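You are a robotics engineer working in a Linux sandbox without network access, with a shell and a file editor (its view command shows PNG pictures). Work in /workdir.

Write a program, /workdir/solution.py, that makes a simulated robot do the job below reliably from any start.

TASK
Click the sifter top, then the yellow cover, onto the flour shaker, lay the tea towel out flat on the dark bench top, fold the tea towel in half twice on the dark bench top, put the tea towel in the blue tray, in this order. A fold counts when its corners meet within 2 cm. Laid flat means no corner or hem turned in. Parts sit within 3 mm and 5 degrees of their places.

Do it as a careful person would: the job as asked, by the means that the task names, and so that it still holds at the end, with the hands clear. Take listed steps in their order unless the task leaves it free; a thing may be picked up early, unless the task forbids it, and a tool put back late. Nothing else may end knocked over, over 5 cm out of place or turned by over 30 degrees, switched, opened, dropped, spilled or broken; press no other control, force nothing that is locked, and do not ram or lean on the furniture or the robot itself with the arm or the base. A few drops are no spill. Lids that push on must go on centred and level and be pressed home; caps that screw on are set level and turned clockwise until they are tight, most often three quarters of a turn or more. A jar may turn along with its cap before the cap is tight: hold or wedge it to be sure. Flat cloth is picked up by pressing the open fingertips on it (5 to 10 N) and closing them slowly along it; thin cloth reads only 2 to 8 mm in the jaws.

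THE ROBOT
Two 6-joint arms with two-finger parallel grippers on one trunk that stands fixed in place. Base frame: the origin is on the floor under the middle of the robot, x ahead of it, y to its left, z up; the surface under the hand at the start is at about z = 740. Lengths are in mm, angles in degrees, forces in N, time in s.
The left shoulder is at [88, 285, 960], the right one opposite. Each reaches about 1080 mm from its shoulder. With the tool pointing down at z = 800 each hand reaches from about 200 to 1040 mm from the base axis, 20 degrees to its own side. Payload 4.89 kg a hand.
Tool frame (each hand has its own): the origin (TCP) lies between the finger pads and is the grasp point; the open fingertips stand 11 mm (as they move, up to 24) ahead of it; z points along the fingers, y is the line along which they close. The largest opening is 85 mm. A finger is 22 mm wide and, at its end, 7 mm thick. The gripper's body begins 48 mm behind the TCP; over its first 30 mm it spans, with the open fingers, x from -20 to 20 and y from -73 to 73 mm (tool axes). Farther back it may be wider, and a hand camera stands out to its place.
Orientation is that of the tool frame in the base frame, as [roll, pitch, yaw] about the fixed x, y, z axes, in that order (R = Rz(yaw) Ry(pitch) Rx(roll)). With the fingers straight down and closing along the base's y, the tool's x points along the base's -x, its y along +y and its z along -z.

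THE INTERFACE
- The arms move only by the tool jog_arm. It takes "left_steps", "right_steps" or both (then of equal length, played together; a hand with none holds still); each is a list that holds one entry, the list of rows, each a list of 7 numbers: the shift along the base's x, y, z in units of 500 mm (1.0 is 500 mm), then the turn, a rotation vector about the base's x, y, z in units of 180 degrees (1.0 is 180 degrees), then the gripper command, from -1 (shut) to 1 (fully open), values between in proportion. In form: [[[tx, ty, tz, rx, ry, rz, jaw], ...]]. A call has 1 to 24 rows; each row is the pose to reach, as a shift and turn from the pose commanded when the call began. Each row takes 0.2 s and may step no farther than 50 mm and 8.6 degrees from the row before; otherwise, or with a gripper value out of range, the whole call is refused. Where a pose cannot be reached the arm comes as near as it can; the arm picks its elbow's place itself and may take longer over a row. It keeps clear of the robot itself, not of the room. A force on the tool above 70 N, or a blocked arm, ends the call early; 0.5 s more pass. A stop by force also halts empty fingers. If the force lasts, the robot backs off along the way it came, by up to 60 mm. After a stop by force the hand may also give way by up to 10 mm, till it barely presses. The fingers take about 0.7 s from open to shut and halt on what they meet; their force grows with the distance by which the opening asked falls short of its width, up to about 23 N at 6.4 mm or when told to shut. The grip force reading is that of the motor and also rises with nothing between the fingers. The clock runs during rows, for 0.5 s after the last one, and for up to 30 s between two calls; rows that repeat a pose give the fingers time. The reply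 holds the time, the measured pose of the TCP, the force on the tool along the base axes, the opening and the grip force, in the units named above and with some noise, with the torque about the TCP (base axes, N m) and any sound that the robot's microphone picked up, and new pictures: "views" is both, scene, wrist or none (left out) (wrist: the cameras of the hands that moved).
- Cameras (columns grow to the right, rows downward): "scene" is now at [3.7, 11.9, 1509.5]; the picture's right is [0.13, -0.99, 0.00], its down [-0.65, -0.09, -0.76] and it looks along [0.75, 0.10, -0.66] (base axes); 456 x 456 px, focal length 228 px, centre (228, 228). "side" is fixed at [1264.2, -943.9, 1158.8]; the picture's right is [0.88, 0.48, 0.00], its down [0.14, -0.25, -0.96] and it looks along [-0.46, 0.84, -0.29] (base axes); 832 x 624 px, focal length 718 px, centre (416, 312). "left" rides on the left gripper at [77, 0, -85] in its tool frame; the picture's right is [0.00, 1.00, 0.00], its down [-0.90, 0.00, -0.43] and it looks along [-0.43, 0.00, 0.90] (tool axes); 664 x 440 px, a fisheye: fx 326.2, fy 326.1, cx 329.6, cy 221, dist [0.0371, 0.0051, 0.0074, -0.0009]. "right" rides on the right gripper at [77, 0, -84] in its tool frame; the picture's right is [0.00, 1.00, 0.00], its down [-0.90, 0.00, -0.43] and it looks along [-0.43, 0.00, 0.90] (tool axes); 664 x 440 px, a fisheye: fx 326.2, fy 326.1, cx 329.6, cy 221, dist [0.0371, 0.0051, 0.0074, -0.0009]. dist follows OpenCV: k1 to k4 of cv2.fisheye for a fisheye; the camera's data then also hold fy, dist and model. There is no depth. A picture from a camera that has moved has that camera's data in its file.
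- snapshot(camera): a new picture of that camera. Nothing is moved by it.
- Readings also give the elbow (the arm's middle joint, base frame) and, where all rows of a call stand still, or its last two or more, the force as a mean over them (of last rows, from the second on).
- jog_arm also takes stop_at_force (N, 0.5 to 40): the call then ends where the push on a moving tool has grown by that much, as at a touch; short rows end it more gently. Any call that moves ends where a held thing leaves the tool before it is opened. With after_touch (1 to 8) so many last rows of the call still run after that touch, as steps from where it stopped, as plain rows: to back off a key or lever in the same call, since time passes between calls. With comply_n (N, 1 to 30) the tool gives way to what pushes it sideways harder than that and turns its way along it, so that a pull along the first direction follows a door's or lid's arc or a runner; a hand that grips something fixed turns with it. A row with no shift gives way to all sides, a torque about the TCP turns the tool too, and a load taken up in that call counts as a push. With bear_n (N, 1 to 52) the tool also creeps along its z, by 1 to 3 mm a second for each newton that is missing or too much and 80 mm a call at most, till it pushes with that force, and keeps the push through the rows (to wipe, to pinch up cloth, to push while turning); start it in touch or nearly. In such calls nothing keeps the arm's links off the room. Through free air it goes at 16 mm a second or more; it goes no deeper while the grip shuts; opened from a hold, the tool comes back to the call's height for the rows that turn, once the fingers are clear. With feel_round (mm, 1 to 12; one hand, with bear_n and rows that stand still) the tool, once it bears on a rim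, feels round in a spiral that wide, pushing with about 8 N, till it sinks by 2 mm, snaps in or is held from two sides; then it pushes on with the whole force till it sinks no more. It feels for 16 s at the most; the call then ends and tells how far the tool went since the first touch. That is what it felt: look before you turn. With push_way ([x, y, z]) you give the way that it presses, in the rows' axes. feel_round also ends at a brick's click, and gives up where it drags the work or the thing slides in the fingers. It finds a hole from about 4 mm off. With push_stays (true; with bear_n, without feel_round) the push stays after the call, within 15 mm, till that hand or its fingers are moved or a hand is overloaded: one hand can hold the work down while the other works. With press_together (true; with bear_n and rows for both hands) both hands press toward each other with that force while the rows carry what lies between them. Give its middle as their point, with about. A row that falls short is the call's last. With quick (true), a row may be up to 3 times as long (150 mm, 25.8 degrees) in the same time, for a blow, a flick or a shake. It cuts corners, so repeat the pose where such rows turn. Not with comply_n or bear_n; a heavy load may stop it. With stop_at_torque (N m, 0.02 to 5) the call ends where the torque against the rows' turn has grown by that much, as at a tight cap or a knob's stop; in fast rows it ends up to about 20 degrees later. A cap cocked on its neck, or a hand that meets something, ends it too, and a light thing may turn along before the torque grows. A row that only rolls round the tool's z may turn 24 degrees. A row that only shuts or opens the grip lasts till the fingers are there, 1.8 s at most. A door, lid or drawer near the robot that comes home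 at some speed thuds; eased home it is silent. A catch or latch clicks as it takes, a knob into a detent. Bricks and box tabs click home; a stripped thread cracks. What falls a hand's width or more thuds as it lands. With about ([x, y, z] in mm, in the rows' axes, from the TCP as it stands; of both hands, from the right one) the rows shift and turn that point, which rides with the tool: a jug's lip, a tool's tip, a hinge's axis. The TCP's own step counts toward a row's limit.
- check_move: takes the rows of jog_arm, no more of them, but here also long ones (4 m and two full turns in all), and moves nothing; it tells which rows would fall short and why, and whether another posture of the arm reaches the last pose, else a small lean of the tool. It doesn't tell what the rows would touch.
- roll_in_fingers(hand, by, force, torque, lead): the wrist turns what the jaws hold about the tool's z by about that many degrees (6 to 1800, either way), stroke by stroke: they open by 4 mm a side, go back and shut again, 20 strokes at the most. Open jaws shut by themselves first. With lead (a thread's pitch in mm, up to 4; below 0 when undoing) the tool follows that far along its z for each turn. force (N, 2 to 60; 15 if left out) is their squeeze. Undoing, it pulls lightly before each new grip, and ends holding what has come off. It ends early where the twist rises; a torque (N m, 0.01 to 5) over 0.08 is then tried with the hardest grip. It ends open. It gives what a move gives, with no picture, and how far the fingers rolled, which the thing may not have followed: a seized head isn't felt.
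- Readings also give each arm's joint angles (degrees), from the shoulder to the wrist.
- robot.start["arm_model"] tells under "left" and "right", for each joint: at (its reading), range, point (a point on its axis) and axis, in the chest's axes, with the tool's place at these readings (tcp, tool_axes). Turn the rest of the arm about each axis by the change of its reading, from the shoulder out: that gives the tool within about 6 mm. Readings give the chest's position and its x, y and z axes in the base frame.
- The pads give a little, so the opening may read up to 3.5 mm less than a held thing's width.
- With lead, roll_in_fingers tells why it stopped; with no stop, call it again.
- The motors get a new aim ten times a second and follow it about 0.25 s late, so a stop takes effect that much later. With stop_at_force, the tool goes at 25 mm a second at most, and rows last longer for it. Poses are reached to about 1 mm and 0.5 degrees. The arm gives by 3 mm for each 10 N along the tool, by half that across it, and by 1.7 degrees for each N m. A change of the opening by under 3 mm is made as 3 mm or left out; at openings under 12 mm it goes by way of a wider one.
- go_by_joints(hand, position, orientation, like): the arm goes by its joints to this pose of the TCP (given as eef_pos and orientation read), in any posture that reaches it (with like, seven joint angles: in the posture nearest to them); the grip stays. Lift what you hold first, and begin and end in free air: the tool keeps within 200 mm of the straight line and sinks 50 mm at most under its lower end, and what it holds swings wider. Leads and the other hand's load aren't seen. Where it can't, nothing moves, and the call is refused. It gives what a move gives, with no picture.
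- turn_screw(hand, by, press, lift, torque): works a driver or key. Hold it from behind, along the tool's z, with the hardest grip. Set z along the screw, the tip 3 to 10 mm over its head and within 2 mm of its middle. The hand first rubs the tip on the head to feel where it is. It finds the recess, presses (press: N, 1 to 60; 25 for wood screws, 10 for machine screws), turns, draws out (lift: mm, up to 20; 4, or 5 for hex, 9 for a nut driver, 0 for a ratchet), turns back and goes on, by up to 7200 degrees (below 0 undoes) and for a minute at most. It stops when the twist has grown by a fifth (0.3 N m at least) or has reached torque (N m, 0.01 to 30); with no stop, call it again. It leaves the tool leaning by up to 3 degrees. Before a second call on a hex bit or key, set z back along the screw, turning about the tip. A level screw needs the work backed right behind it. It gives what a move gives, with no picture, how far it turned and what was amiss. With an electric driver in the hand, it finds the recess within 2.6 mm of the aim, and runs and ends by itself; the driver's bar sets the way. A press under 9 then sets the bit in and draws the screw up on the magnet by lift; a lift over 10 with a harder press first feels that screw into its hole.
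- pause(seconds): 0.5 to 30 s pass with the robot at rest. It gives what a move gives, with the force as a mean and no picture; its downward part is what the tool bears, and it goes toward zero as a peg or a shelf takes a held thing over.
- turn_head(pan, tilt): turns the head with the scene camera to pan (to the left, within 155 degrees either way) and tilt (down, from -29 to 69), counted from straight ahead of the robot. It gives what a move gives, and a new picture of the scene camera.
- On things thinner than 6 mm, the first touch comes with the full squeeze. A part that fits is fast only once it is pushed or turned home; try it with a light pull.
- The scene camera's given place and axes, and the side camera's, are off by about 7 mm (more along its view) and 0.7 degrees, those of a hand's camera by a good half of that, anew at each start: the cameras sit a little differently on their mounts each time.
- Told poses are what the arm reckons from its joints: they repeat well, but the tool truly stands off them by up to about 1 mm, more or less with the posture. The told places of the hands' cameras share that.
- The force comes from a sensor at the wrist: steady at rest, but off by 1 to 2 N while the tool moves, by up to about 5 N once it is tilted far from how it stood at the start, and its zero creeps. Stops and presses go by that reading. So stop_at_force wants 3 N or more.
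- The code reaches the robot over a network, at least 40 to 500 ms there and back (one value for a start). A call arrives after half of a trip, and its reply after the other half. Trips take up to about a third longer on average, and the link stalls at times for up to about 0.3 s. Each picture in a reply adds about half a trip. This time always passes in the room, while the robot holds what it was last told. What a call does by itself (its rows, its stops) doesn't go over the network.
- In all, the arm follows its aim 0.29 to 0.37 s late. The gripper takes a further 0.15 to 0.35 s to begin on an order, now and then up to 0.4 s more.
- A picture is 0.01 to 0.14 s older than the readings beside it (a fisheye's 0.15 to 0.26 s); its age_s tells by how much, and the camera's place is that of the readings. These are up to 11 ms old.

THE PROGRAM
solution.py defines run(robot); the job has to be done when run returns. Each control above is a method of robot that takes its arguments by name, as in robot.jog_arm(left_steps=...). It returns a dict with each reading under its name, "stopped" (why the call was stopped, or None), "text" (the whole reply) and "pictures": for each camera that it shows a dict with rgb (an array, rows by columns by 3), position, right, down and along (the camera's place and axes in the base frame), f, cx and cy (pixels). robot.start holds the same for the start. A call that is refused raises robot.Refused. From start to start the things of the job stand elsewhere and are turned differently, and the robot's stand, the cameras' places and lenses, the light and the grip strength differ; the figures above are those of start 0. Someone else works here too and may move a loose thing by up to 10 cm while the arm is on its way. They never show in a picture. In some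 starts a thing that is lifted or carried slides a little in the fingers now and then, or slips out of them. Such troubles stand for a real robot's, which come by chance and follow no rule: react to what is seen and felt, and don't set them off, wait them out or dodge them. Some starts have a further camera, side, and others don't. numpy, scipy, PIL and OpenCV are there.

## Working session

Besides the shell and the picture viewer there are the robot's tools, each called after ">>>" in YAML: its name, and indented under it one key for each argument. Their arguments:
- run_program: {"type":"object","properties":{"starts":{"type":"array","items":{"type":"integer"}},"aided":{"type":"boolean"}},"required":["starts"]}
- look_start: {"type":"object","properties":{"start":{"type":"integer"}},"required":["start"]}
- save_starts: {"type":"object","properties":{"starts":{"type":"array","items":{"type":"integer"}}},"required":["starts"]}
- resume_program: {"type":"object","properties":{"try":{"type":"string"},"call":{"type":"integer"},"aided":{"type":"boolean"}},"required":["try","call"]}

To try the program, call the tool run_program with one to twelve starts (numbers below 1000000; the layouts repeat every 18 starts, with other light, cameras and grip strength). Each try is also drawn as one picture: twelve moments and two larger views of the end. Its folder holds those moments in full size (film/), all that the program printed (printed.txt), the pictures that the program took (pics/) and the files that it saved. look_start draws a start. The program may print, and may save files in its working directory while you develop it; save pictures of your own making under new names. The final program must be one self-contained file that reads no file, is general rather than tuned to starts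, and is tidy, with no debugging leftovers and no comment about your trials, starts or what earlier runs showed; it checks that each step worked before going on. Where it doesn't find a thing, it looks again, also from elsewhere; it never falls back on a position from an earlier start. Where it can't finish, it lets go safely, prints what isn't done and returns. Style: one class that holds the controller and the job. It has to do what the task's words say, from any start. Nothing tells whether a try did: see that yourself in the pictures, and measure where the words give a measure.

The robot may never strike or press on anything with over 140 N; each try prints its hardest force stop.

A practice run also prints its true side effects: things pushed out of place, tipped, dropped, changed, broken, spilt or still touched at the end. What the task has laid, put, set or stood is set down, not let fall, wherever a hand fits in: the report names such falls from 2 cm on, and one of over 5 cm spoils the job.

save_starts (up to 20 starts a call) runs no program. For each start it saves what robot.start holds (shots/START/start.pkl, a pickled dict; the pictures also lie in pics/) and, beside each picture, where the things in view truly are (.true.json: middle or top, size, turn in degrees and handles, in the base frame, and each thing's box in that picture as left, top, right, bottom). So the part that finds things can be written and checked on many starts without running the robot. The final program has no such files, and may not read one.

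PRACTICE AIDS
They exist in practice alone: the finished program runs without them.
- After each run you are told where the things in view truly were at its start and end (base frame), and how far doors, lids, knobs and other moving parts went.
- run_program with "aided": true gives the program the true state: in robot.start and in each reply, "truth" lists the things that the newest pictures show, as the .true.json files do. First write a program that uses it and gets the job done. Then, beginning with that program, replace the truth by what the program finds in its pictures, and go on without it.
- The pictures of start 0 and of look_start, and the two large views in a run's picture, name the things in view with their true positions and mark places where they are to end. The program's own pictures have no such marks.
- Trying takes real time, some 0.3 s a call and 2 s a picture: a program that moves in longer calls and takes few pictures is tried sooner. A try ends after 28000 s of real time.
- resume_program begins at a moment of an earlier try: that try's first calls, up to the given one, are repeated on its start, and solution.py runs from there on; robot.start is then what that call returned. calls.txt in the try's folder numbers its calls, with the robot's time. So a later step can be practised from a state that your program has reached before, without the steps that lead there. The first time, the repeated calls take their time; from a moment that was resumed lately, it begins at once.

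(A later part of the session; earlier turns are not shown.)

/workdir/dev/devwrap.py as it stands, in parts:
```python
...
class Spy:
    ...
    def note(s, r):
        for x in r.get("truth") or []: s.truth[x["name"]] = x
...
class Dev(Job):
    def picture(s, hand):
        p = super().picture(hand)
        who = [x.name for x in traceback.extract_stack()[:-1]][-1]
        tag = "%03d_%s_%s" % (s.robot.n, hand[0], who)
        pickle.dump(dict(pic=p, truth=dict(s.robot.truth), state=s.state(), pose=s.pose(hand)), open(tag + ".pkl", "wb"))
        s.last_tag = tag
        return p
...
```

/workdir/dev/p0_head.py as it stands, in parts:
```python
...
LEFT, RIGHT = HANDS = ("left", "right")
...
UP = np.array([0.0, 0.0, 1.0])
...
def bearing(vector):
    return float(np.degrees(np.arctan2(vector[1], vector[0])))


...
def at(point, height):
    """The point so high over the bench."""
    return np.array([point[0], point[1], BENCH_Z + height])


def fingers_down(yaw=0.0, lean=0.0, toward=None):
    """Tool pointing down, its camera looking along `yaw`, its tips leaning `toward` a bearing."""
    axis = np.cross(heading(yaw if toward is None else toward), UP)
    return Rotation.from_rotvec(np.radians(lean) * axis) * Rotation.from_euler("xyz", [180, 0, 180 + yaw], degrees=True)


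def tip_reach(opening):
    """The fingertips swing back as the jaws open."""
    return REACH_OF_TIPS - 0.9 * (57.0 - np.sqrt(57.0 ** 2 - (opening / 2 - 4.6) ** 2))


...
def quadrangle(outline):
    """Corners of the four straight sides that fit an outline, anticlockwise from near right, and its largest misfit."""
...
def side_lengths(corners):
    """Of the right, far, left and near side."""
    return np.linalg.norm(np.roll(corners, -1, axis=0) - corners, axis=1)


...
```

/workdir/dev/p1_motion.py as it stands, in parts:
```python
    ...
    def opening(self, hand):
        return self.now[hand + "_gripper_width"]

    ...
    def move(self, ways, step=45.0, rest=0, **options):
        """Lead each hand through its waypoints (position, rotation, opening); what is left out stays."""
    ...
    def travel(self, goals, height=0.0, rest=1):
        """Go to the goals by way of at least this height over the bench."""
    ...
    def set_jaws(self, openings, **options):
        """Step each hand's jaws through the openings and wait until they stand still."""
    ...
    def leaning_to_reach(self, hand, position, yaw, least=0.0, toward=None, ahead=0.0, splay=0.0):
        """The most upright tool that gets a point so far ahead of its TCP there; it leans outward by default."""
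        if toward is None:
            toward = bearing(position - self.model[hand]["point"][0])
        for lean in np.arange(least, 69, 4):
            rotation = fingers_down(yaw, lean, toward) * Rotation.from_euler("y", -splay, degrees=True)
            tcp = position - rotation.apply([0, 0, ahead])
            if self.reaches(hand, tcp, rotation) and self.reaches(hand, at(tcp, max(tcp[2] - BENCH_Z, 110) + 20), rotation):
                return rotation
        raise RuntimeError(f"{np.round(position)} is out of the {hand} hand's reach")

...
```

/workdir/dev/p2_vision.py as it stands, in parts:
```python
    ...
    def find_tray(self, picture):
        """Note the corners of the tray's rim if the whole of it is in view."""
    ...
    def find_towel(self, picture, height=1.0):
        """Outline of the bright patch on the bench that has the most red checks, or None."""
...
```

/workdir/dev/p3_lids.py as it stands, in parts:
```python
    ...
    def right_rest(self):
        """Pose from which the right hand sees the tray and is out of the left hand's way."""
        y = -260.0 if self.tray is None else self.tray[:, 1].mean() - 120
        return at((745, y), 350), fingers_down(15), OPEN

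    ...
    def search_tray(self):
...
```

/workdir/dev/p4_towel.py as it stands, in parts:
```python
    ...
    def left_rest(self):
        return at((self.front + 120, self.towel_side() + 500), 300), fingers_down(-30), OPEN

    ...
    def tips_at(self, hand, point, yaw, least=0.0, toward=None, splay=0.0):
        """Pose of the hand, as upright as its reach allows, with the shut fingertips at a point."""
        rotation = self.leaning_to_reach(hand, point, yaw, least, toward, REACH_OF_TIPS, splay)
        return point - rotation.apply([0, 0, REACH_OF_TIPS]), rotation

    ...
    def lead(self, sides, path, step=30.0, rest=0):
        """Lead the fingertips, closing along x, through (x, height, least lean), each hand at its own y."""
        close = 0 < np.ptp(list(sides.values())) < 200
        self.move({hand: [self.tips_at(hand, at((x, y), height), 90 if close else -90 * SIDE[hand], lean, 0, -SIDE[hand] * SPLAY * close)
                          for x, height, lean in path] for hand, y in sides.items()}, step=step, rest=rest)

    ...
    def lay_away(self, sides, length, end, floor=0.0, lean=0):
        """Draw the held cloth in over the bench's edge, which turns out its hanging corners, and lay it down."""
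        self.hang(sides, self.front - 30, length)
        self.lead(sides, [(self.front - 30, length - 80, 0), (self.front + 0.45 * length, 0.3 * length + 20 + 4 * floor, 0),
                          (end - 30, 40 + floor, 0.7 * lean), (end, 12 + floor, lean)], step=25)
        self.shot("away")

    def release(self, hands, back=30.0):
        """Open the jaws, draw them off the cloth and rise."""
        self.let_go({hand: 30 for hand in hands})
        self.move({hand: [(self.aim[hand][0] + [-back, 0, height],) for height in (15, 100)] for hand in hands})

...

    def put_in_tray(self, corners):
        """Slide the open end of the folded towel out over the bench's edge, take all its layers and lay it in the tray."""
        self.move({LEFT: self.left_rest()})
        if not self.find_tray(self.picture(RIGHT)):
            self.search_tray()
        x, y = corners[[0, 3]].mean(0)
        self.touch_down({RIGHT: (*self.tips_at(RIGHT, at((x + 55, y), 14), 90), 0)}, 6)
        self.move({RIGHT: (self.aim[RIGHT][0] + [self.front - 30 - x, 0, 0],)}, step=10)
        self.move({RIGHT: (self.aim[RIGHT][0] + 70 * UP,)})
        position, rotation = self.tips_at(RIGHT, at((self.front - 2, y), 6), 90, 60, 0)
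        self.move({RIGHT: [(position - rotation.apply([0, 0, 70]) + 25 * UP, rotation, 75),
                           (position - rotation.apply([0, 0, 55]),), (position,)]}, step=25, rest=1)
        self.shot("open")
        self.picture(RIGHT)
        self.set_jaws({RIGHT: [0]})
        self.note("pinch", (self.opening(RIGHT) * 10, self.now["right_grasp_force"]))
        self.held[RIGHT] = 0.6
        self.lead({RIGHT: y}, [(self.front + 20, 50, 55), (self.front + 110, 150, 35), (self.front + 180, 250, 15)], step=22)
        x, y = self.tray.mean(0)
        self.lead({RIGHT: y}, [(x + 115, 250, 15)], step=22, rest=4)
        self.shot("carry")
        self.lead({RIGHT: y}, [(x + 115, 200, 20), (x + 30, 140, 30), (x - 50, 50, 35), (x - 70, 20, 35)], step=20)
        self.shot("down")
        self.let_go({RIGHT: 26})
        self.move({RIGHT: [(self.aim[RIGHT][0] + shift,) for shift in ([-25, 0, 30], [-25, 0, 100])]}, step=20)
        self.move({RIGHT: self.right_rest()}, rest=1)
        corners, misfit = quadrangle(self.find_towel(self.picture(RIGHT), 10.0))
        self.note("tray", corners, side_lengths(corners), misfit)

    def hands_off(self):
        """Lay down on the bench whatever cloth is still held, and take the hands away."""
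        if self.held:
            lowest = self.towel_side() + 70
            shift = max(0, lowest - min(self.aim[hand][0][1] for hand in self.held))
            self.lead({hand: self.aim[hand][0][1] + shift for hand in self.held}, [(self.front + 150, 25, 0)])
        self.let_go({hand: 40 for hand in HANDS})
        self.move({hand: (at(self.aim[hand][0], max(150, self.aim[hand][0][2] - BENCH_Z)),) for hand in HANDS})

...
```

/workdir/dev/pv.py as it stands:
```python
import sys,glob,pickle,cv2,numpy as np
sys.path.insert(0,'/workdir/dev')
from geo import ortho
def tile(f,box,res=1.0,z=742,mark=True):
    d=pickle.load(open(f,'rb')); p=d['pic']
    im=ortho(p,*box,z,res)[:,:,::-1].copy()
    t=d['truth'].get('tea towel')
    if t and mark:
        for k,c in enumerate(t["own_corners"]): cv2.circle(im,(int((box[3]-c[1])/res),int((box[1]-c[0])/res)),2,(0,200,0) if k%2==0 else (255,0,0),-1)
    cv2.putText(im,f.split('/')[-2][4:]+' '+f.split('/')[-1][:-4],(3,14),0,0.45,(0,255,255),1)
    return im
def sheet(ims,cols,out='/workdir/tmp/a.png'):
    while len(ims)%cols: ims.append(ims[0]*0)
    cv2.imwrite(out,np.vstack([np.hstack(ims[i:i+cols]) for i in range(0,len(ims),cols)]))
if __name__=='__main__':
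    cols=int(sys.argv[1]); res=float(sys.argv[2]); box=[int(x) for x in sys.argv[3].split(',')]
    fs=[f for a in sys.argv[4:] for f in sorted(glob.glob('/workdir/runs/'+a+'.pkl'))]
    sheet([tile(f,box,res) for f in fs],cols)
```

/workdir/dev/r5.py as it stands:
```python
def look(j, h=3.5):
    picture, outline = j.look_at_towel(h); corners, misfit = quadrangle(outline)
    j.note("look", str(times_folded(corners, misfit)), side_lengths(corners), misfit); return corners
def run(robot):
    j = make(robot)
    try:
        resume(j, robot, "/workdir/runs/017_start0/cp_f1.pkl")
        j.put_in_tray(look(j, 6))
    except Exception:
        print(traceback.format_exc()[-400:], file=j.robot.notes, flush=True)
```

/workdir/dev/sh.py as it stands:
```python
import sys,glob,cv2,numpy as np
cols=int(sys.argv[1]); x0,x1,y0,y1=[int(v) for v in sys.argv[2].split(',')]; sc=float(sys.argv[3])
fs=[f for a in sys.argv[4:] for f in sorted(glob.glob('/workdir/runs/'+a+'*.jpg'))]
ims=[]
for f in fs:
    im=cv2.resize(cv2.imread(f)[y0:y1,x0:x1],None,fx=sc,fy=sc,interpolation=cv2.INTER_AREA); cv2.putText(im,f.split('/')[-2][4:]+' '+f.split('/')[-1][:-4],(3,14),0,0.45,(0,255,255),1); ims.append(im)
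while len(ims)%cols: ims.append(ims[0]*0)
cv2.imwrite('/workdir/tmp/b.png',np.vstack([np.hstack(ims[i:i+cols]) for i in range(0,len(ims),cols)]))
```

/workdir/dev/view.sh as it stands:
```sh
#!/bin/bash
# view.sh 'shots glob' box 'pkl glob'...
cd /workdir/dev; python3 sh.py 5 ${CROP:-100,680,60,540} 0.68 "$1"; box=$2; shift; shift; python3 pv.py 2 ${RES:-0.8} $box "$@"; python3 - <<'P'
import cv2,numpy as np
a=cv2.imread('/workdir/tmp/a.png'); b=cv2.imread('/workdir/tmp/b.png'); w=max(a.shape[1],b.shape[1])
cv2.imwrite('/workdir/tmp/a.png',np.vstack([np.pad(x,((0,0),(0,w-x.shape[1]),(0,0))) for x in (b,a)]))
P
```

View /workdir/tmp/a.png

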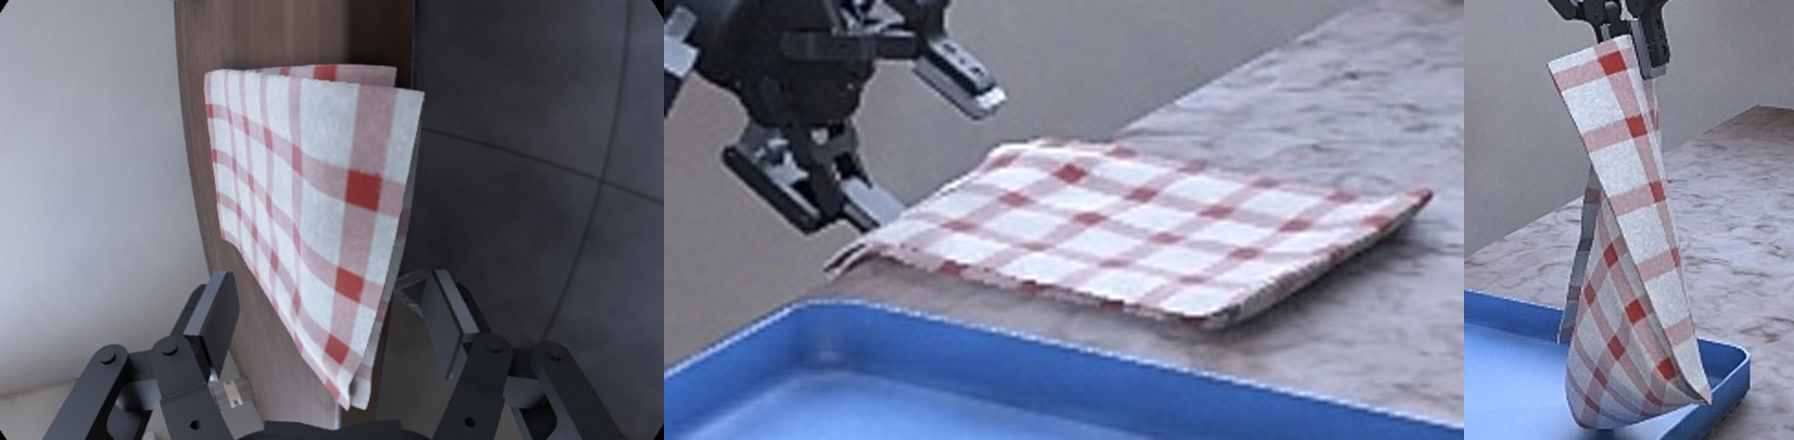

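```bash
cd /workdir/dev; python3 - <<'E'
s=open('p4_towel.py').read()
a=s.index("    def put_in_tray"); b=s.index("    def hands_off")
s=s[:a]+'''    def turn_fold_to_edge(self, corners):
        """Swivel the folded towel under light fingertips until its fold stands out over the bench's edge."""
        middle, long = corners.mean(0), (corners[1:3].sum(0) - corners[[0, 3]].sum(0)) / 2
        start, end = at(middle, 4 + tip_reach(80)), at((self.front - 38 + np.linalg.norm(long) / 2, middle[1]), 4 + tip_reach(80))
        self.travel({RIGHT: (start + 30 * UP, fingers_down(bearing(long) + 90), 80)}, 110, rest=0)
        self.move({RIGHT: [(start,)] + [(start, fingers_down(yaw)) for yaw in np.linspace(bearing(long) + 90, -90, 5)] + [(end,)]}, step=10)
        self.move({RIGHT: (end + 80 * UP,)})

    def put_in_tray(self, corners):
        """Take the folded towel by the faces of its fold and draw it in over the tray's rim."""
        self.move({LEFT: self.left_rest()})
        if not self.find_tray(self.picture(RIGHT)):
            self.search_tray()
        self.turn_fold_to_edge(corners)
        self.move({RIGHT: (self.aim[RIGHT][0] + [40, 0, 130], fingers_down(0))}, rest=1)
        corners, misfit = quadrangle(self.find_towel(self.picture(RIGHT), 8.0))
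        self.note("tray", corners, side_lengths(corners), misfit)
        y = corners[[0, 3], 1].mean()
        position, rotation = self.tips_at(RIGHT, at((self.front - 4, y), 5), 90, 72, 0)
        self.move({RIGHT: [(position - rotation.apply([0, 0, 70]) + 70 * UP, rotation, 66),
                           (position - rotation.apply([0, 0, 55]),), (position,)]}, step=35, rest=1)
        self.shot("open")
        self.picture(RIGHT)
        self.set_jaws({RIGHT: [0]})
        self.note("pinch", (self.opening(RIGHT) * 10, self.now["right_grasp_force"]))
        self.held[RIGHT] = 0.6
        self.lead({RIGHT: y}, [(self.front + 15, 50, 60), (self.front + 80, 150, 30), (self.front + 130, 250, 0)], step=22)
        x, y = self.tray.mean(0)
        self.lead({RIGHT: y}, [(self.front + 50, 260, 0)], step=25)
        self.lay_away({RIGHT: y}, 190, x + 85, floor=6.0)
        self.release([RIGHT], -28)
        self.move({RIGHT: self.right_rest()}, rest=1)
        corners, misfit = quadrangle(self.find_towel(self.picture(RIGHT), 10.0))
        self.note("tray", corners, side_lengths(corners), misfit)

'''+s[b:]
open('p4_towel.py','w').write(s)
E
sed -i 's/for lean in np.arange(least, 69, 4):/for lean in np.arange(least, 77, 4):/' p0_head.py
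./mk.sh p0_head.py p1_motion.py p2_vision.py p3_lids.py p4_towel.py devwrap.py r5.py; python3 fake.py | sort | uniq -c
```

```text
ok
      1 013_start0 -70.0
Traceback (most recent call last):
  File "/workdir/dev/fake.py", line 30, in <module>
    j.look_at_towel();j.fold_once(rect(597,915,y,y+425)[0]); j.look_at_towel(); j.fold_again(rect(640,800,y,y+425)[0]); j.look_at_towel(); j.put_in_tray(rect(620,832,y+45,y+205)[0])
                                                                                                                                           ~~~~~~~~~~~~~^^^^^^^^^^^^^^^^^^^^^^^^^^^^^
  File "/workdir/solution.py", line 921, in put_in_tray
    position, rotation = self.tips_at(RIGHT, at((self.front - 4, y), 5), 90, 72, 0)
                         ~~~~~~~~~~~~^^^^^^^^^^^^^^^^^^^^^^^^^^^^^^^^^^^^^^^^^^^^^^
  File "/workdir/solution.py", line 729, in tips_at
    rotation = self.leaning_to_reach(hand, point, yaw, least, toward, REACH_OF_TIPS, splay)
  File "/workdir/solution.py", line 366, in leaning_to_reach
    raise RuntimeError(f"{np.round(position)} is out of the {hand} hand's reach")
RuntimeError: [574. 142. 745.] is out of the right hand's reach
```

>>> resume_program:
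  try: "019_start0"
  call: 161
  aided: true

```text
start 0: the program ran to its end; ended at 344 s after 11 calls; force stops 0; side effects: none; picture: runs/021_start0/film.png
truly, at the start (base frame, mm): flour shaker middle [653.0, 537.0, 784.0], turned -114.0 degrees; sifter top middle [682.0, 343.0, 751.0], turned 150.0 degrees; shaker cover middle [765.0, 599.0, 747.0], turned 11.0 degrees; tea towel middle [860.0, 106.0, 760.0], its own corners [[804.0, 229.0, 741.0], [800.0, 120.0, 741.0], [970.0, 1.0, 741.0], [823.0, 46.0, 773.0]], 20% lying open; dark bench top top [885.0, 100.0, 740.0], turned -90.0 degrees; linen tray top [780.0, -245.0, 744.0], turned -90.0 degrees; blue tray middle [780.0, -245.0, 755.0], turned -90.0 degrees
truly, at the end (base frame, mm): flour shaker middle [926.0, 571.0, 784.0], turned -115.0 degrees; sifter top middle [926.0, 571.0, 831.0], turned 147.0 degrees; shaker cover middle [926.0, 571.0, 841.0], turned 12.0 degrees; tea towel middle [672.0, 54.0, 745.0], its own corners [[801.0, 74.0, 741.0], [799.0, 79.0, 743.0], [806.0, 77.0, 745.0], [775.0, 13.0, 741.0]], 27% lying open; dark bench top top [885.0, 100.0, 740.0], turned -90.0 degrees; linen tray top [780.0, -245.0, 744.0], turned -90.0 degrees; blue tray middle [780.0, -245.0, 755.0], turned -90.0 degrees
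```

```bash
cd /workdir/runs; d=$(ls -d 021*); cat $d/notes.txt; sed -i 's/pv.py 2 /pv.py ${COLS:-2} /' ../dev/view.sh; COLS=3 CROP=50,630,100,580 RES=1 /workdir/dev/view.sh "$d/s0" 510,960,-400,200 "$d/01?*put_in_tray" "$d/02?*put_in_tray"; cut -c1-150 $d/log.txt | sed -n '6,11p'
```

```text
look #3 t325 2 [219,155,220,159] 4 | open 0.26 top 16 gaps [5, 7, 7, 7, 9, 11]
tray #11 t344 [143,207,174,212] 26 | open 0.27 top 33 gaps [5, 7, 7, 66, 70, 71]
        ~~~~~~~~~~~~^^^^^^^^^^^^^^^^^^^^^^^^^^^^^^^^^^^^^^^^^^^^^^
  File "solution.py", line 729, in tips_at
    rotation = self.leaning_to_reach(hand, point, yaw, least, toward, REACH_OF_TIPS, splay)
  File "solution.py", line 366, in leaning_to_reach
    raise RuntimeError(f"{np.round(position)} is out of the {hand} hand's reach")
RuntimeError: [574. 118. 745.] is out of the right hand's reach

6 t=330.7 put_in_tray>turn_fold_to_edge>travel {} | r [734.1, 52.1, 787.6] F[0.2, 0.3, -0.1] w80.5 g0.1 
7 t=336.2 put_in_tray>turn_fold_to_edge {} | r [734.6, 51.8, 757.4] F[0.2, 0.4, 0.0] w80.5 g0.0 
8 t=339.5 put_in_tray>turn_fold_to_edge {} | r [649.3, 51.9, 757.3] F[0.6, 0.0, 0.1] w80.5 g0.2 
9 t=340.6 put_in_tray>turn_fold_to_edge {} | r [649.1, 51.9, 837.1] F[0.4, 0.2, -1.3] w80.5 g0.0 
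10 t=343.6 put_in_tray {} | r [689.2, 51.6, 966.6] F[0.0, 0.2, -0.8] w80.5 g0.1 
11 snapshot {'camera': 'right'} put_in_tray>picture>pictureTraceback (most recent call last):
  File "/workdir/dev/sh.py", line 8, in <module>
    cv2.imwrite('/workdir/tmp/b.png',np.vstack([np.hstack(ims[i:i+cols]) for i in range(0,len(ims),cols)]))
                                     ~~~~~~~~~^^^^^^^^^^^^^^^^^^^^^^^^^^^^^^^^^^^^^^^^^^^^^^^^^^^^^^^^^^^^
    return _nx.concatenate(arrs, 0, dtype=dtype, casting=casting)
           ~~~~~~~~~~~~~~~^^^^^^^^^^^^^^^^^^^^^^^^^^^^^^^^^^^^^^^
ValueError: need at least one array to concatenate
```

View /workdir/tmp/a.png

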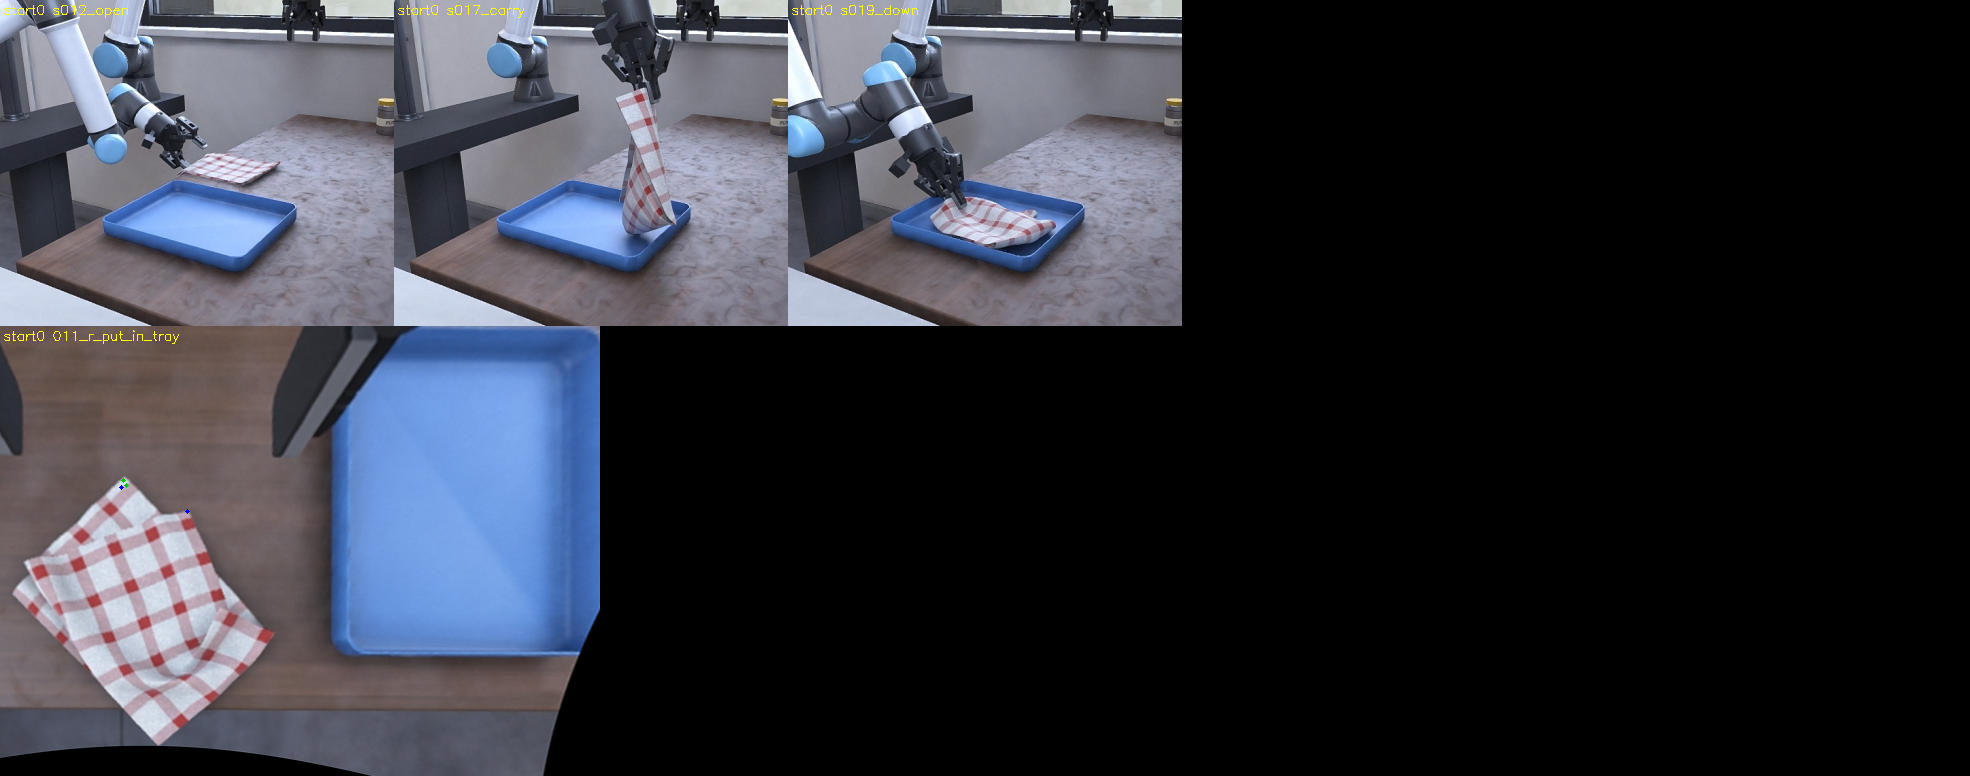

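```bash
cd /workdir/dev; ls; wc -l p*.py devwrap.py r*.py; cat mk.sh; cat p0_head.py p1_motion.py
```

```text
an.py
an2.py
base.py
cal_test.py
cz.py
devwrap.py
e1.py
e2.py
e3.py
e4.py
e5.py
e6.py
e7.py
fake.py
geo.py
mk.sh
mont.py
nn.py
notes.sh
off.py
old_p4.py
p0_head.py
p1_motion.py
p2_vision.py
p3_lids.py
p4_towel.py
pv.py
r0.py
r1.py
r2.py
r3.py
r4.py
r5.py
sh.py
sv.py
t1.py
t2.py
view.sh
  238 p0_head.py
  141 p1_motion.py
  147 p2_vision.py
  176 p3_lids.py
  277 p4_towel.py
   18 pv.py
   66 devwrap.py
    8 r0.py
    9 r1.py
   16 r2.py
   48 r3.py
   11 r4.py
   10 r5.py
 1165 total
#!/bin/bash
cd /workdir/dev; cat "$@" > /workdir/solution.py; python3 -m py_compile /workdir/solution.py && echo ok
"""Cap the flour shaker, then lay out, fold and put away the tea towel.

Lengths are in mm, angles in degrees, forces in N, all in the robot's base frame.
"""
import itertools

import cv2
import numpy as np
from scipy.optimize import least_squares
from scipy.spatial.transform import Rotation

LEFT, RIGHT = HANDS = ("left", "right")
SIDE = {LEFT: 1, RIGHT: -1}
UP = np.array([0.0, 0.0, 1.0])
OPEN = 85.0                 # widest opening of the jaws
REACH_OF_TIPS = 24.0        # shut fingertips ahead of the TCP
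BENCH_Z = 740.0
SILL_Z = 1045.0             # top of the window sill along the bench's left end
TRAY_HEIGHT = 30.0

# Round parts: size, and the brightness profile (radius, weight) across the edge of the top face.
PARTS = {
    "shaker": dict(height=88.0, radius=27.5, edge=((23.0, -0.5), (24.8, 1.0), (26.8, -0.5))),
    "sifter": dict(height=22.0, radius=30.0, edge=((21.3, 0.5), (23.2, -1.0), (25.2, 0.5))),
    "cover": dict(height=14.0, radius=27.5, edge=((26.0, 1.0), (28.4, -1.0))),
}
SEATED_TOP = {"sifter": 102.0, "cover": 108.0}  # height of the shaker with this lid clicked on
TOWEL_SHORT, TOWEL_LONG = 318.0, 425.0
SPLAY = 20.0                # how far hands that work close together lean apart


def heading(degrees):
    """Level unit vector that points so many degrees to the left of straight ahead."""
    return np.array([np.cos(np.radians(degrees)), np.sin(np.radians(degrees)), 0.0])


def bearing(vector):
    return float(np.degrees(np.arctan2(vector[1], vector[0])))


def unit(vector):
    return np.asarray(vector, float) / max(np.linalg.norm(vector), 1e-9)


def at(point, height):
    """The point so high over the bench."""
    return np.array([point[0], point[1], BENCH_Z + height])


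def fingers_down(yaw=0.0, lean=0.0, toward=None):
    """Tool pointing down, its camera looking along `yaw`, its tips leaning `toward` a bearing."""
    axis = np.cross(heading(yaw if toward is None else toward), UP)
    return Rotation.from_rotvec(np.radians(lean) * axis) * Rotation.from_euler("xyz", [180, 0, 180 + yaw], degrees=True)


def tip_reach(opening):
    """The fingertips swing back as the jaws open."""
    return REACH_OF_TIPS - 0.9 * (57.0 - np.sqrt(57.0 ** 2 - (opening / 2 - 4.6) ** 2))


def hand_spheres(opening):
    """Fingers, knuckles, body, camera and plug of a hand as rows of x, y, z, radius in tool axes."""
    pairs = [(opening / 2 + 4, tip_reach(opening) - 10, 12), (opening / 2 + 10, -20, 18), (50, -62, 24)]
    return np.array([(0, side * y, z, r) for y, z, r in pairs for side in (-1, 1)]
                    + [(0, 0, -90, 42), (0, 0, -140, 45), (84, 0, -90, 24), (-52, 0, -105, 28)])


def camera_axes(picture):
    return np.array([picture["right"], picture["down"], picture["along"]], float)


def fisheye_gain(picture, angle):
    return 1 + sum(k * angle ** (2 * n + 2) for n, k in enumerate(picture["dist"]))


def to_pixels(picture, points):
    """Where points show in a hand camera's picture."""
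    local = (np.asarray(points) - picture["position"]) @ camera_axes(picture).T
    radius = np.maximum(np.hypot(local[..., 0], local[..., 1]), 1e-6)
    angle = np.arctan2(radius, local[..., 2])
    scale = angle * fisheye_gain(picture, angle) / radius
    return np.stack([picture["cx"] + picture["f"] * scale * local[..., 0],
                     picture["cy"] + picture["fy"] * scale * local[..., 1]], -1)


def to_plane(picture, pixels, z):
    """Where the rays through pixels of a hand camera meet the level plane at z."""
    offset = (pixels - [picture["cx"], picture["cy"]]) / [picture["f"], picture["fy"]]
    radius = angle = np.maximum(np.linalg.norm(offset, axis=1), 1e-9)
    for _ in range(6):
        angle = radius / fisheye_gain(picture, angle)
    rays = np.c_[offset * (np.sin(angle) / radius)[:, None], np.cos(angle)] @ camera_axes(picture)
    return picture["position"] + rays * ((z - picture["position"][2]) / rays[:, 2:])


def remounted(picture, error):
    """The picture with its camera shifted (mm) and turned (mrad) in its own axes."""
    axes = camera_axes(picture)
    right, down, along = Rotation.from_rotvec(error[3:] / 1000).as_matrix() @ axes
    return dict(picture, position=picture["position"] + error[:3] @ axes, right=right, down=down, along=along)


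def clear_of_fingers(picture, position, rotation, opening, loaded=False):
    """Mask of the pixels that show the room, not the hand, its load or the lens's dark corners."""
    rows, columns = picture["rgb"].shape[:2]
    clear = cv2.circle(np.zeros((rows, columns), np.uint8), (columns // 2, rows // 2), 350, 1, -1)
    clear[:2] = clear[-55:] = clear[:, :3] = clear[:, -3:] = 0
    half, tip = opening / 2, tip_reach(opening) + 3
    profile = [(half - 3, tip), (half + 13, tip), (half + 36, -24), (80, -52), (10, -52), (half - 5, -25)]
    shapes = [[(x, side * y, z) for x in (-14, 14) for y, z in profile] for side in (-1, 1)]
    if loaded:
        shapes.append([(x, y, z) for x in (-33, 33) for y in (-half, half) for z in (tip + 6, -8)])
    for shape in shapes:
        pixels = to_pixels(picture, position + rotation.apply(shape))
        cv2.fillConvexPoly(clear, cv2.convexHull(pixels.astype(np.int32)), 0)
    return clear


def plan_view(picture, box, height=0.0, step=1.0):
    """Log colours of the plane so high over the bench (rows along x, columns along y), and where it is in view."""
    x, y = np.meshgrid(np.arange(box[0], box[1], step), np.arange(box[2], box[3], step), indexing="ij")
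    pixels = to_pixels(picture, np.stack([x, y, np.full_like(x, BENCH_Z + height)], -1)).astype(np.float32)
    u, v = pixels[..., 0], pixels[..., 1]
    colours = cv2.remap(np.log(picture["rgb"].astype(np.float32) + 5), u, v, cv2.INTER_LINEAR)
    return colours, cv2.remap(picture["clear"], u, v, cv2.INTER_NEAREST) > 0


def disc(radius):
    return cv2.getStructuringElement(cv2.MORPH_ELLIPSE, (2 * int(radius) + 1,) * 2)


def disc_mean(image, radius):
    kernel = disc(radius).astype(np.float32)
    return cv2.filter2D(image.astype(np.float32), -1, kernel / kernel.sum())


def outlines(mask):
    """Outer contours of a plan view's mask as arrays of row, column; the largest first."""
    found = cv2.findContours(mask.astype(np.uint8), cv2.RETR_EXTERNAL, cv2.CHAIN_APPROX_NONE)[0]
    return [c[:, 0, ::-1].astype(np.float32) for c in sorted(found, key=cv2.contourArea, reverse=True)]


def tip_of(outline, outward):
    """The outline's point farthest along a direction, and the directions of the two edges that leave it."""
    index = (outline @ outward[:2]).argmax()
    ring = np.roll(outline, -index, axis=0) - outline[index]
    return outline[index], *(unit(way[(np.linalg.norm(way, axis=1) > 45).argmax()]) for way in (ring, ring[::-1]))


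def spot_on_cloth(outline, corner, along, inward, margin=15.0):
    """The place nearest to a corner, a finger's width inside its hem, that has cloth all round it."""
    contour = outline.astype(np.float32)
    spots = [(a + abs(25 - b) / 2, corner + a * along + b * inward) for a in range(18, 90, 4) for b in range(1, 50, 4)]
    return min(spots, key=lambda spot: spot[0] + 10 * max(0, margin - cv2.pointPolygonTest(contour, spot[1], True)))[1]


def quadrangle(outline):
    """Corners of the four straight sides that fit an outline, anticlockwise from near right, and its largest misfit."""
    box = cv2.boxPoints(cv2.minAreaRect(outline.astype(np.float32))).astype(float)
    middle = box.mean(0)
    box = box[np.argsort([bearing(corner - middle) for corner in box])]
    normals, offsets = [], []
    for start, end in zip(box, np.roll(box, -1, axis=0)):
        along, inward = unit(end - start), middle - (start + end) / 2
        share = (outline - start) @ along / np.linalg.norm(end - start)
        side = outline[(np.abs(share - 0.5) < 0.4) & ((outline - start) @ inward < 0.6 * inward @ inward)]
        dx, dy, x, y = cv2.fitLine(side.astype(np.float32), cv2.DIST_HUBER, 0, 0.01, 0.01).ravel() \
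            if len(side) > 10 else (*along, *start)
        normals.append([-dy, dx])
        offsets.append(dx * y - dy * x)
    corners = np.array([np.linalg.lstsq([normals[i - 1], normals[i]], [offsets[i - 1], offsets[i]], rcond=None)[0]
                        for i in range(4)])
    border = np.linspace(corners, np.roll(corners, -1, axis=0), 30).reshape(-1, 2)
    return corners, np.linalg.norm(border[:, None] - outline, axis=2).min(1).max()


def side_lengths(corners):
    """Of the right, far, left and near side."""
    return np.linalg.norm(np.roll(corners, -1, axis=0) - corners, axis=1)


def times_folded(corners, misfit):
    """0 for a towel that lies flat, 1 or 2 for one neatly folded so often, else None."""
    deep, wide = side_lengths(corners).reshape(2, 2).T
    sizes = ((TOWEL_SHORT, TOWEL_LONG, 12, 12), (TOWEL_SHORT / 2, TOWEL_LONG, 16, 16), (TOWEL_LONG / 2, TOWEL_SHORT / 2, 25, 25))
    for folds, (depth, width, slack, most_misfit) in enumerate(sizes):
        if max(*abs(deep - depth), *abs(wide - width)) < slack and misfit < most_misfit:
            return folds
    return None


def weave_slant(picture, start, end, inward):
    """By how many degrees the checks just inside a line run askew to it."""
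    along = np.linspace(start, end, int(np.linalg.norm(end - start) / 1.5))
    points = along[len(along) // 8:-len(along) // 8, None] + np.arange(8, 60, 1.5)[:, None] * inward
    pixels = to_pixels(picture, np.insert(points, 2, BENCH_Z + 3, axis=-1)).astype(np.float32)
    colours = cv2.remap(np.log(picture["rgb"].astype(np.float32) + 5), pixels[..., 0], pixels[..., 1], cv2.INTER_LINEAR)
    down, right = np.gradient(cv2.GaussianBlur(colours[..., 0] - colours[..., 1], (0, 0), 1.2))
    slope = (down + 1j * right)[3:-3, 3:-3]
    turns = [np.angle((part ** 4 / (np.abs(part) ** 3 + 1e-9)).sum(), deg=True) / 4 for part in np.array_split(slope, 3)]
    return 0.6 * np.abs(turns).mean() + 0.4 * np.ptp(turns)


def long_hems(picture, outline):
    """Long hems that lie on top and run across the bench, each as (flaw, right end, left end, way into the cloth)."""
    hull = cv2.approxPolyDP(cv2.convexHull(outline.astype(np.float32)), 5, True)[:, 0].astype(float)
    hems = []
    for right, left in itertools.permutations(hull, 2):
        length, along = np.linalg.norm(left - right), unit(left - right)
        inward = np.array([along[1], -along[0]])
        inward *= np.sign(inward @ (outline.mean(0) - right))
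        depths = (outline - right) @ inward
        if TOWEL_LONG - 85 < length < TOWEL_LONG + 20 and along[1] > 0.55 and depths.max() > 215 and depths.min() > -135:
            slant = weave_slant(picture, right, left, inward)
            if slant < 11:
                hems.append((slant + abs(length - TOWEL_LONG) / 12, right, left, inward))
    return hems


class Job:
    """The controller and the job. A step that goes wrong raises RuntimeError and is tried afresh."""

    def __init__(self, robot):
        self.robot = robot
        self.now = robot.start
        self.model = robot.start["arm_model"]
        self.aim = {hand: self.pose(hand) for hand in HANDS}
        self.jaw = {hand: OPEN for hand in HANDS}
        self.held = {}                                  # hand -> least opening while it has its load
        self.mount_error = {hand: np.zeros(6) for hand in HANDS}
        self.front = self.left_end = None               # the bench's edges
        self.tray = None                                # corners of the tray's rim
        self.places = {}                                # part -> where it was last seen
        self.lids_on = []
        self.snaps = 0                                  # how many the microphone has picked up
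        self.in_hand = None                             # the part that the left hand took last
        self.shaker_home = None                         # set while the shaker stands aside

    # ---------------------------------------------------------------- motion

    def pose(self, hand):
        return (np.array(self.now[hand + "_eef_pos"], float),
                Rotation.from_euler("xyz", self.now[hand + "_orientation"], degrees=True))

    def opening(self, hand):
        return self.now[hand + "_gripper_width"]

    def play(self, rows, **options):
        """Run rows of (position, rotation, opening) for each hand; True unless the robot stopped early."""
        count = max(map(len, rows.values()))
        for first in range(0, count, 24):
            chunk = {hand: [way[min(i, len(way) - 1)] for i in range(first, min(first + 24, count))]
                     for hand, way in rows.items()}
            steps = {}
            for hand, way in chunk.items():
                origin, turn = self.aim[hand]
                steps[hand + "_steps"] = [[[*map(float, (p - origin) / 500),
                                            *map(float, (r * turn.inv()).as_rotvec() / np.pi),
                                            float(np.clip(2 * jaw / OPEN - 1, -1, 1))] for p, r, jaw in way]]
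            self.now = self.robot.jog_arm(**steps, **options)
            stopped = self.now["stopped"]
            self.snaps += any(line.startswith("heard") and "snap" in line for line in self.now["text"].splitlines())
            for hand, way in chunk.items():
                position, rotation, self.jaw[hand] = way[-1]
                true_position, true_rotation = self.pose(hand)
                arrived = (np.linalg.norm(true_position - position) < 8
                           and (true_rotation * rotation.inv()).magnitude() < 0.06)
                keep = arrived and not stopped and "bear_n" not in options
                self.aim[hand] = (position, rotation) if keep else (true_position, true_rotation)
            for hand, least in list(self.held.items()):
                if self.opening(hand) < least:
                    del self.held[hand]
                    raise RuntimeError(f"the {hand} hand lost its load")
            if stopped:
                if "stop_at_force" not in options:
                    raise RuntimeError(stopped)
                return False
        return True

    def move(self, ways, step=45.0, rest=0, **options):
        """Lead each hand through its waypoints (position, rotation, opening); what is left out stays."""
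        ways = {hand: way if isinstance(way, list) else [way] for hand, way in ways.items()}
        last = {hand: (*self.aim[hand], self.jaw[hand]) for hand in ways}
        rows = {hand: [] for hand in ways}
        for index in range(max(map(len, ways.values()))):
            goal, count = {}, 1
            for hand, way in ways.items():
                given = (*way[min(index, len(way) - 1)], None, None)
                position, rotation, jaw = (old if new is None else new for old, new in zip(last[hand], given))
                goal[hand] = (np.asarray(position, float), rotation, jaw)
                count = max(count, np.linalg.norm(position - last[hand][0]) / step,
                            np.degrees((rotation * last[hand][1].inv()).magnitude()) / 8.3)
            count = int(np.ceil(count))
            for hand in ways:
                (p0, r0, _), (p1, r1, jaw) = last[hand], goal[hand]
                turn = (r1 * r0.inv()).as_rotvec()
                rows[hand] += [(p0 + (p1 - p0) * i / count, Rotation.from_rotvec(turn * i / count) * r0, jaw)
                               for i in range(1, count + 1)]
            last = goal
        finished = self.play({hand: way + way[-1:] * rest for hand, way in rows.items()}, **options)
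        if finished and rest and not options:
            self.aim.update({hand: self.pose(hand) for hand in ways})
        return finished

    def travel(self, goals, height=0.0, rest=1):
        """Go to the goals by way of at least this height over the bench."""
        ways = {}
        for hand, (position, rotation, *jaw) in goals.items():
            here = self.aim[hand][0]
            ways[hand] = [(at(here, max(height, here[2] - BENCH_Z)),),
                          (at(position, max(height, position[2] - BENCH_Z)), rotation, *jaw), (position,)]
        self.move(ways, rest=rest)

    def set_jaws(self, openings, **options):
        """Step each hand's jaws through the openings and wait until they stand still."""
        self.play({hand: [(*self.aim[hand], jaw) for jaw in steps] for hand, steps in openings.items()}, **options)
        for _ in range(4):
            moving = [hand for hand in openings if self.opening(hand) > self.jaw[hand] + 4
                      and self.now[hand + "_grasp_force"] < 12 or self.opening(hand) < self.jaw[hand] - 6]
            if not moving:
                break
            self.play({hand: [(*self.aim[hand], self.jaw[hand])] for hand in moving})

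    def let_go(self, openings):
        for hand in openings:
            self.held.pop(hand, None)
        self.set_jaws({hand: [jaw] for hand, jaw in openings.items()})

    def joints_for(self, hand, position, rotation):
        """Places of the arm's joints with the tool at this pose, or None if it is out of easy reach."""
        model = self.model[hand]
        limits = np.array(model["range"], float).T + [[8], [-8]]
        limits[:, 2] = 0
        chest = np.array(self.robot.start["chest position"])
        angles = np.array(model["at"], float)
        for _ in range(30):
            turn, shift, points, axes = np.eye(3), np.zeros(3), [], []
            for point, axis, change in zip(model["point"], model["axis"], np.radians(angles - model["at"])):
                points.append(turn @ point + shift)
                axes.append(turn @ axis)
                swing = cv2.Rodrigues(axes[-1] * change)[0]
                turn, shift = swing @ turn, swing @ (shift - points[-1]) + points[-1]
            tcp, tool = turn @ model["tcp"] + shift, turn @ np.transpose(model["tool_axes"])
            miss = np.r_[position - chest - tcp, 300 * Rotation.from_matrix(rotation.as_matrix() @ tool.T).as_rotvec()]
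            if np.linalg.norm(miss) < 1:
                return np.array(points) + chest
            jacobian = np.vstack([np.cross(axes, tcp - np.array(points)).T, 300 * np.transpose(axes)])
            change = np.degrees(jacobian.T @ np.linalg.solve(jacobian @ jacobian.T + 25 * np.eye(6), miss))
            angles = np.clip(angles + change * min(1, 25 / np.abs(change).max()), *limits)
        return None

    def reaches(self, hand, position, rotation):
        """Whether the arm gets there with its elbow and wrist clear of the window sill."""
        joints = self.joints_for(hand, position, rotation)
        return joints is not None and all(y < self.left_end - 76 or z > SILL_Z + 70 for _, y, z in joints[3:])

    def leaning_to_reach(self, hand, position, yaw, least=0.0, toward=None, ahead=0.0, splay=0.0):
        """The most upright tool that gets a point so far ahead of its TCP there; it leans outward by default."""
        if toward is None:
            toward = bearing(position - self.model[hand]["point"][0])
        for lean in np.arange(least, 69, 4):
            rotation = fingers_down(yaw, lean, toward) * Rotation.from_euler("y", -splay, degrees=True)
            tcp = position - rotation.apply([0, 0, ahead])
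            if self.reaches(hand, tcp, rotation) and self.reaches(hand, at(tcp, max(tcp[2] - BENCH_Z, 110) + 20), rotation):
                return rotation
        raise RuntimeError(f"{np.round(position)} is out of the {hand} hand's reach")

    def clearance(self, position, rotation, opening, ignore=()):
        """Least gap between the hand at this pose and the round parts."""
        spheres = hand_spheres(opening)
        centres = position + rotation.apply(spheres[:, :3])
        gaps = [100.0]
        for name, place in self.places.items():
            if name not in ignore:
                beside = np.linalg.norm(centres[:, :2] - place[:2], axis=1) - 30
                above = centres[:, 2] - BENCH_Z - self.height_of(name)
                gaps.append((np.hypot(np.maximum(beside, 0), np.maximum(above, 0)) - spheres[:, 3]).min())
        return min(gaps)
```

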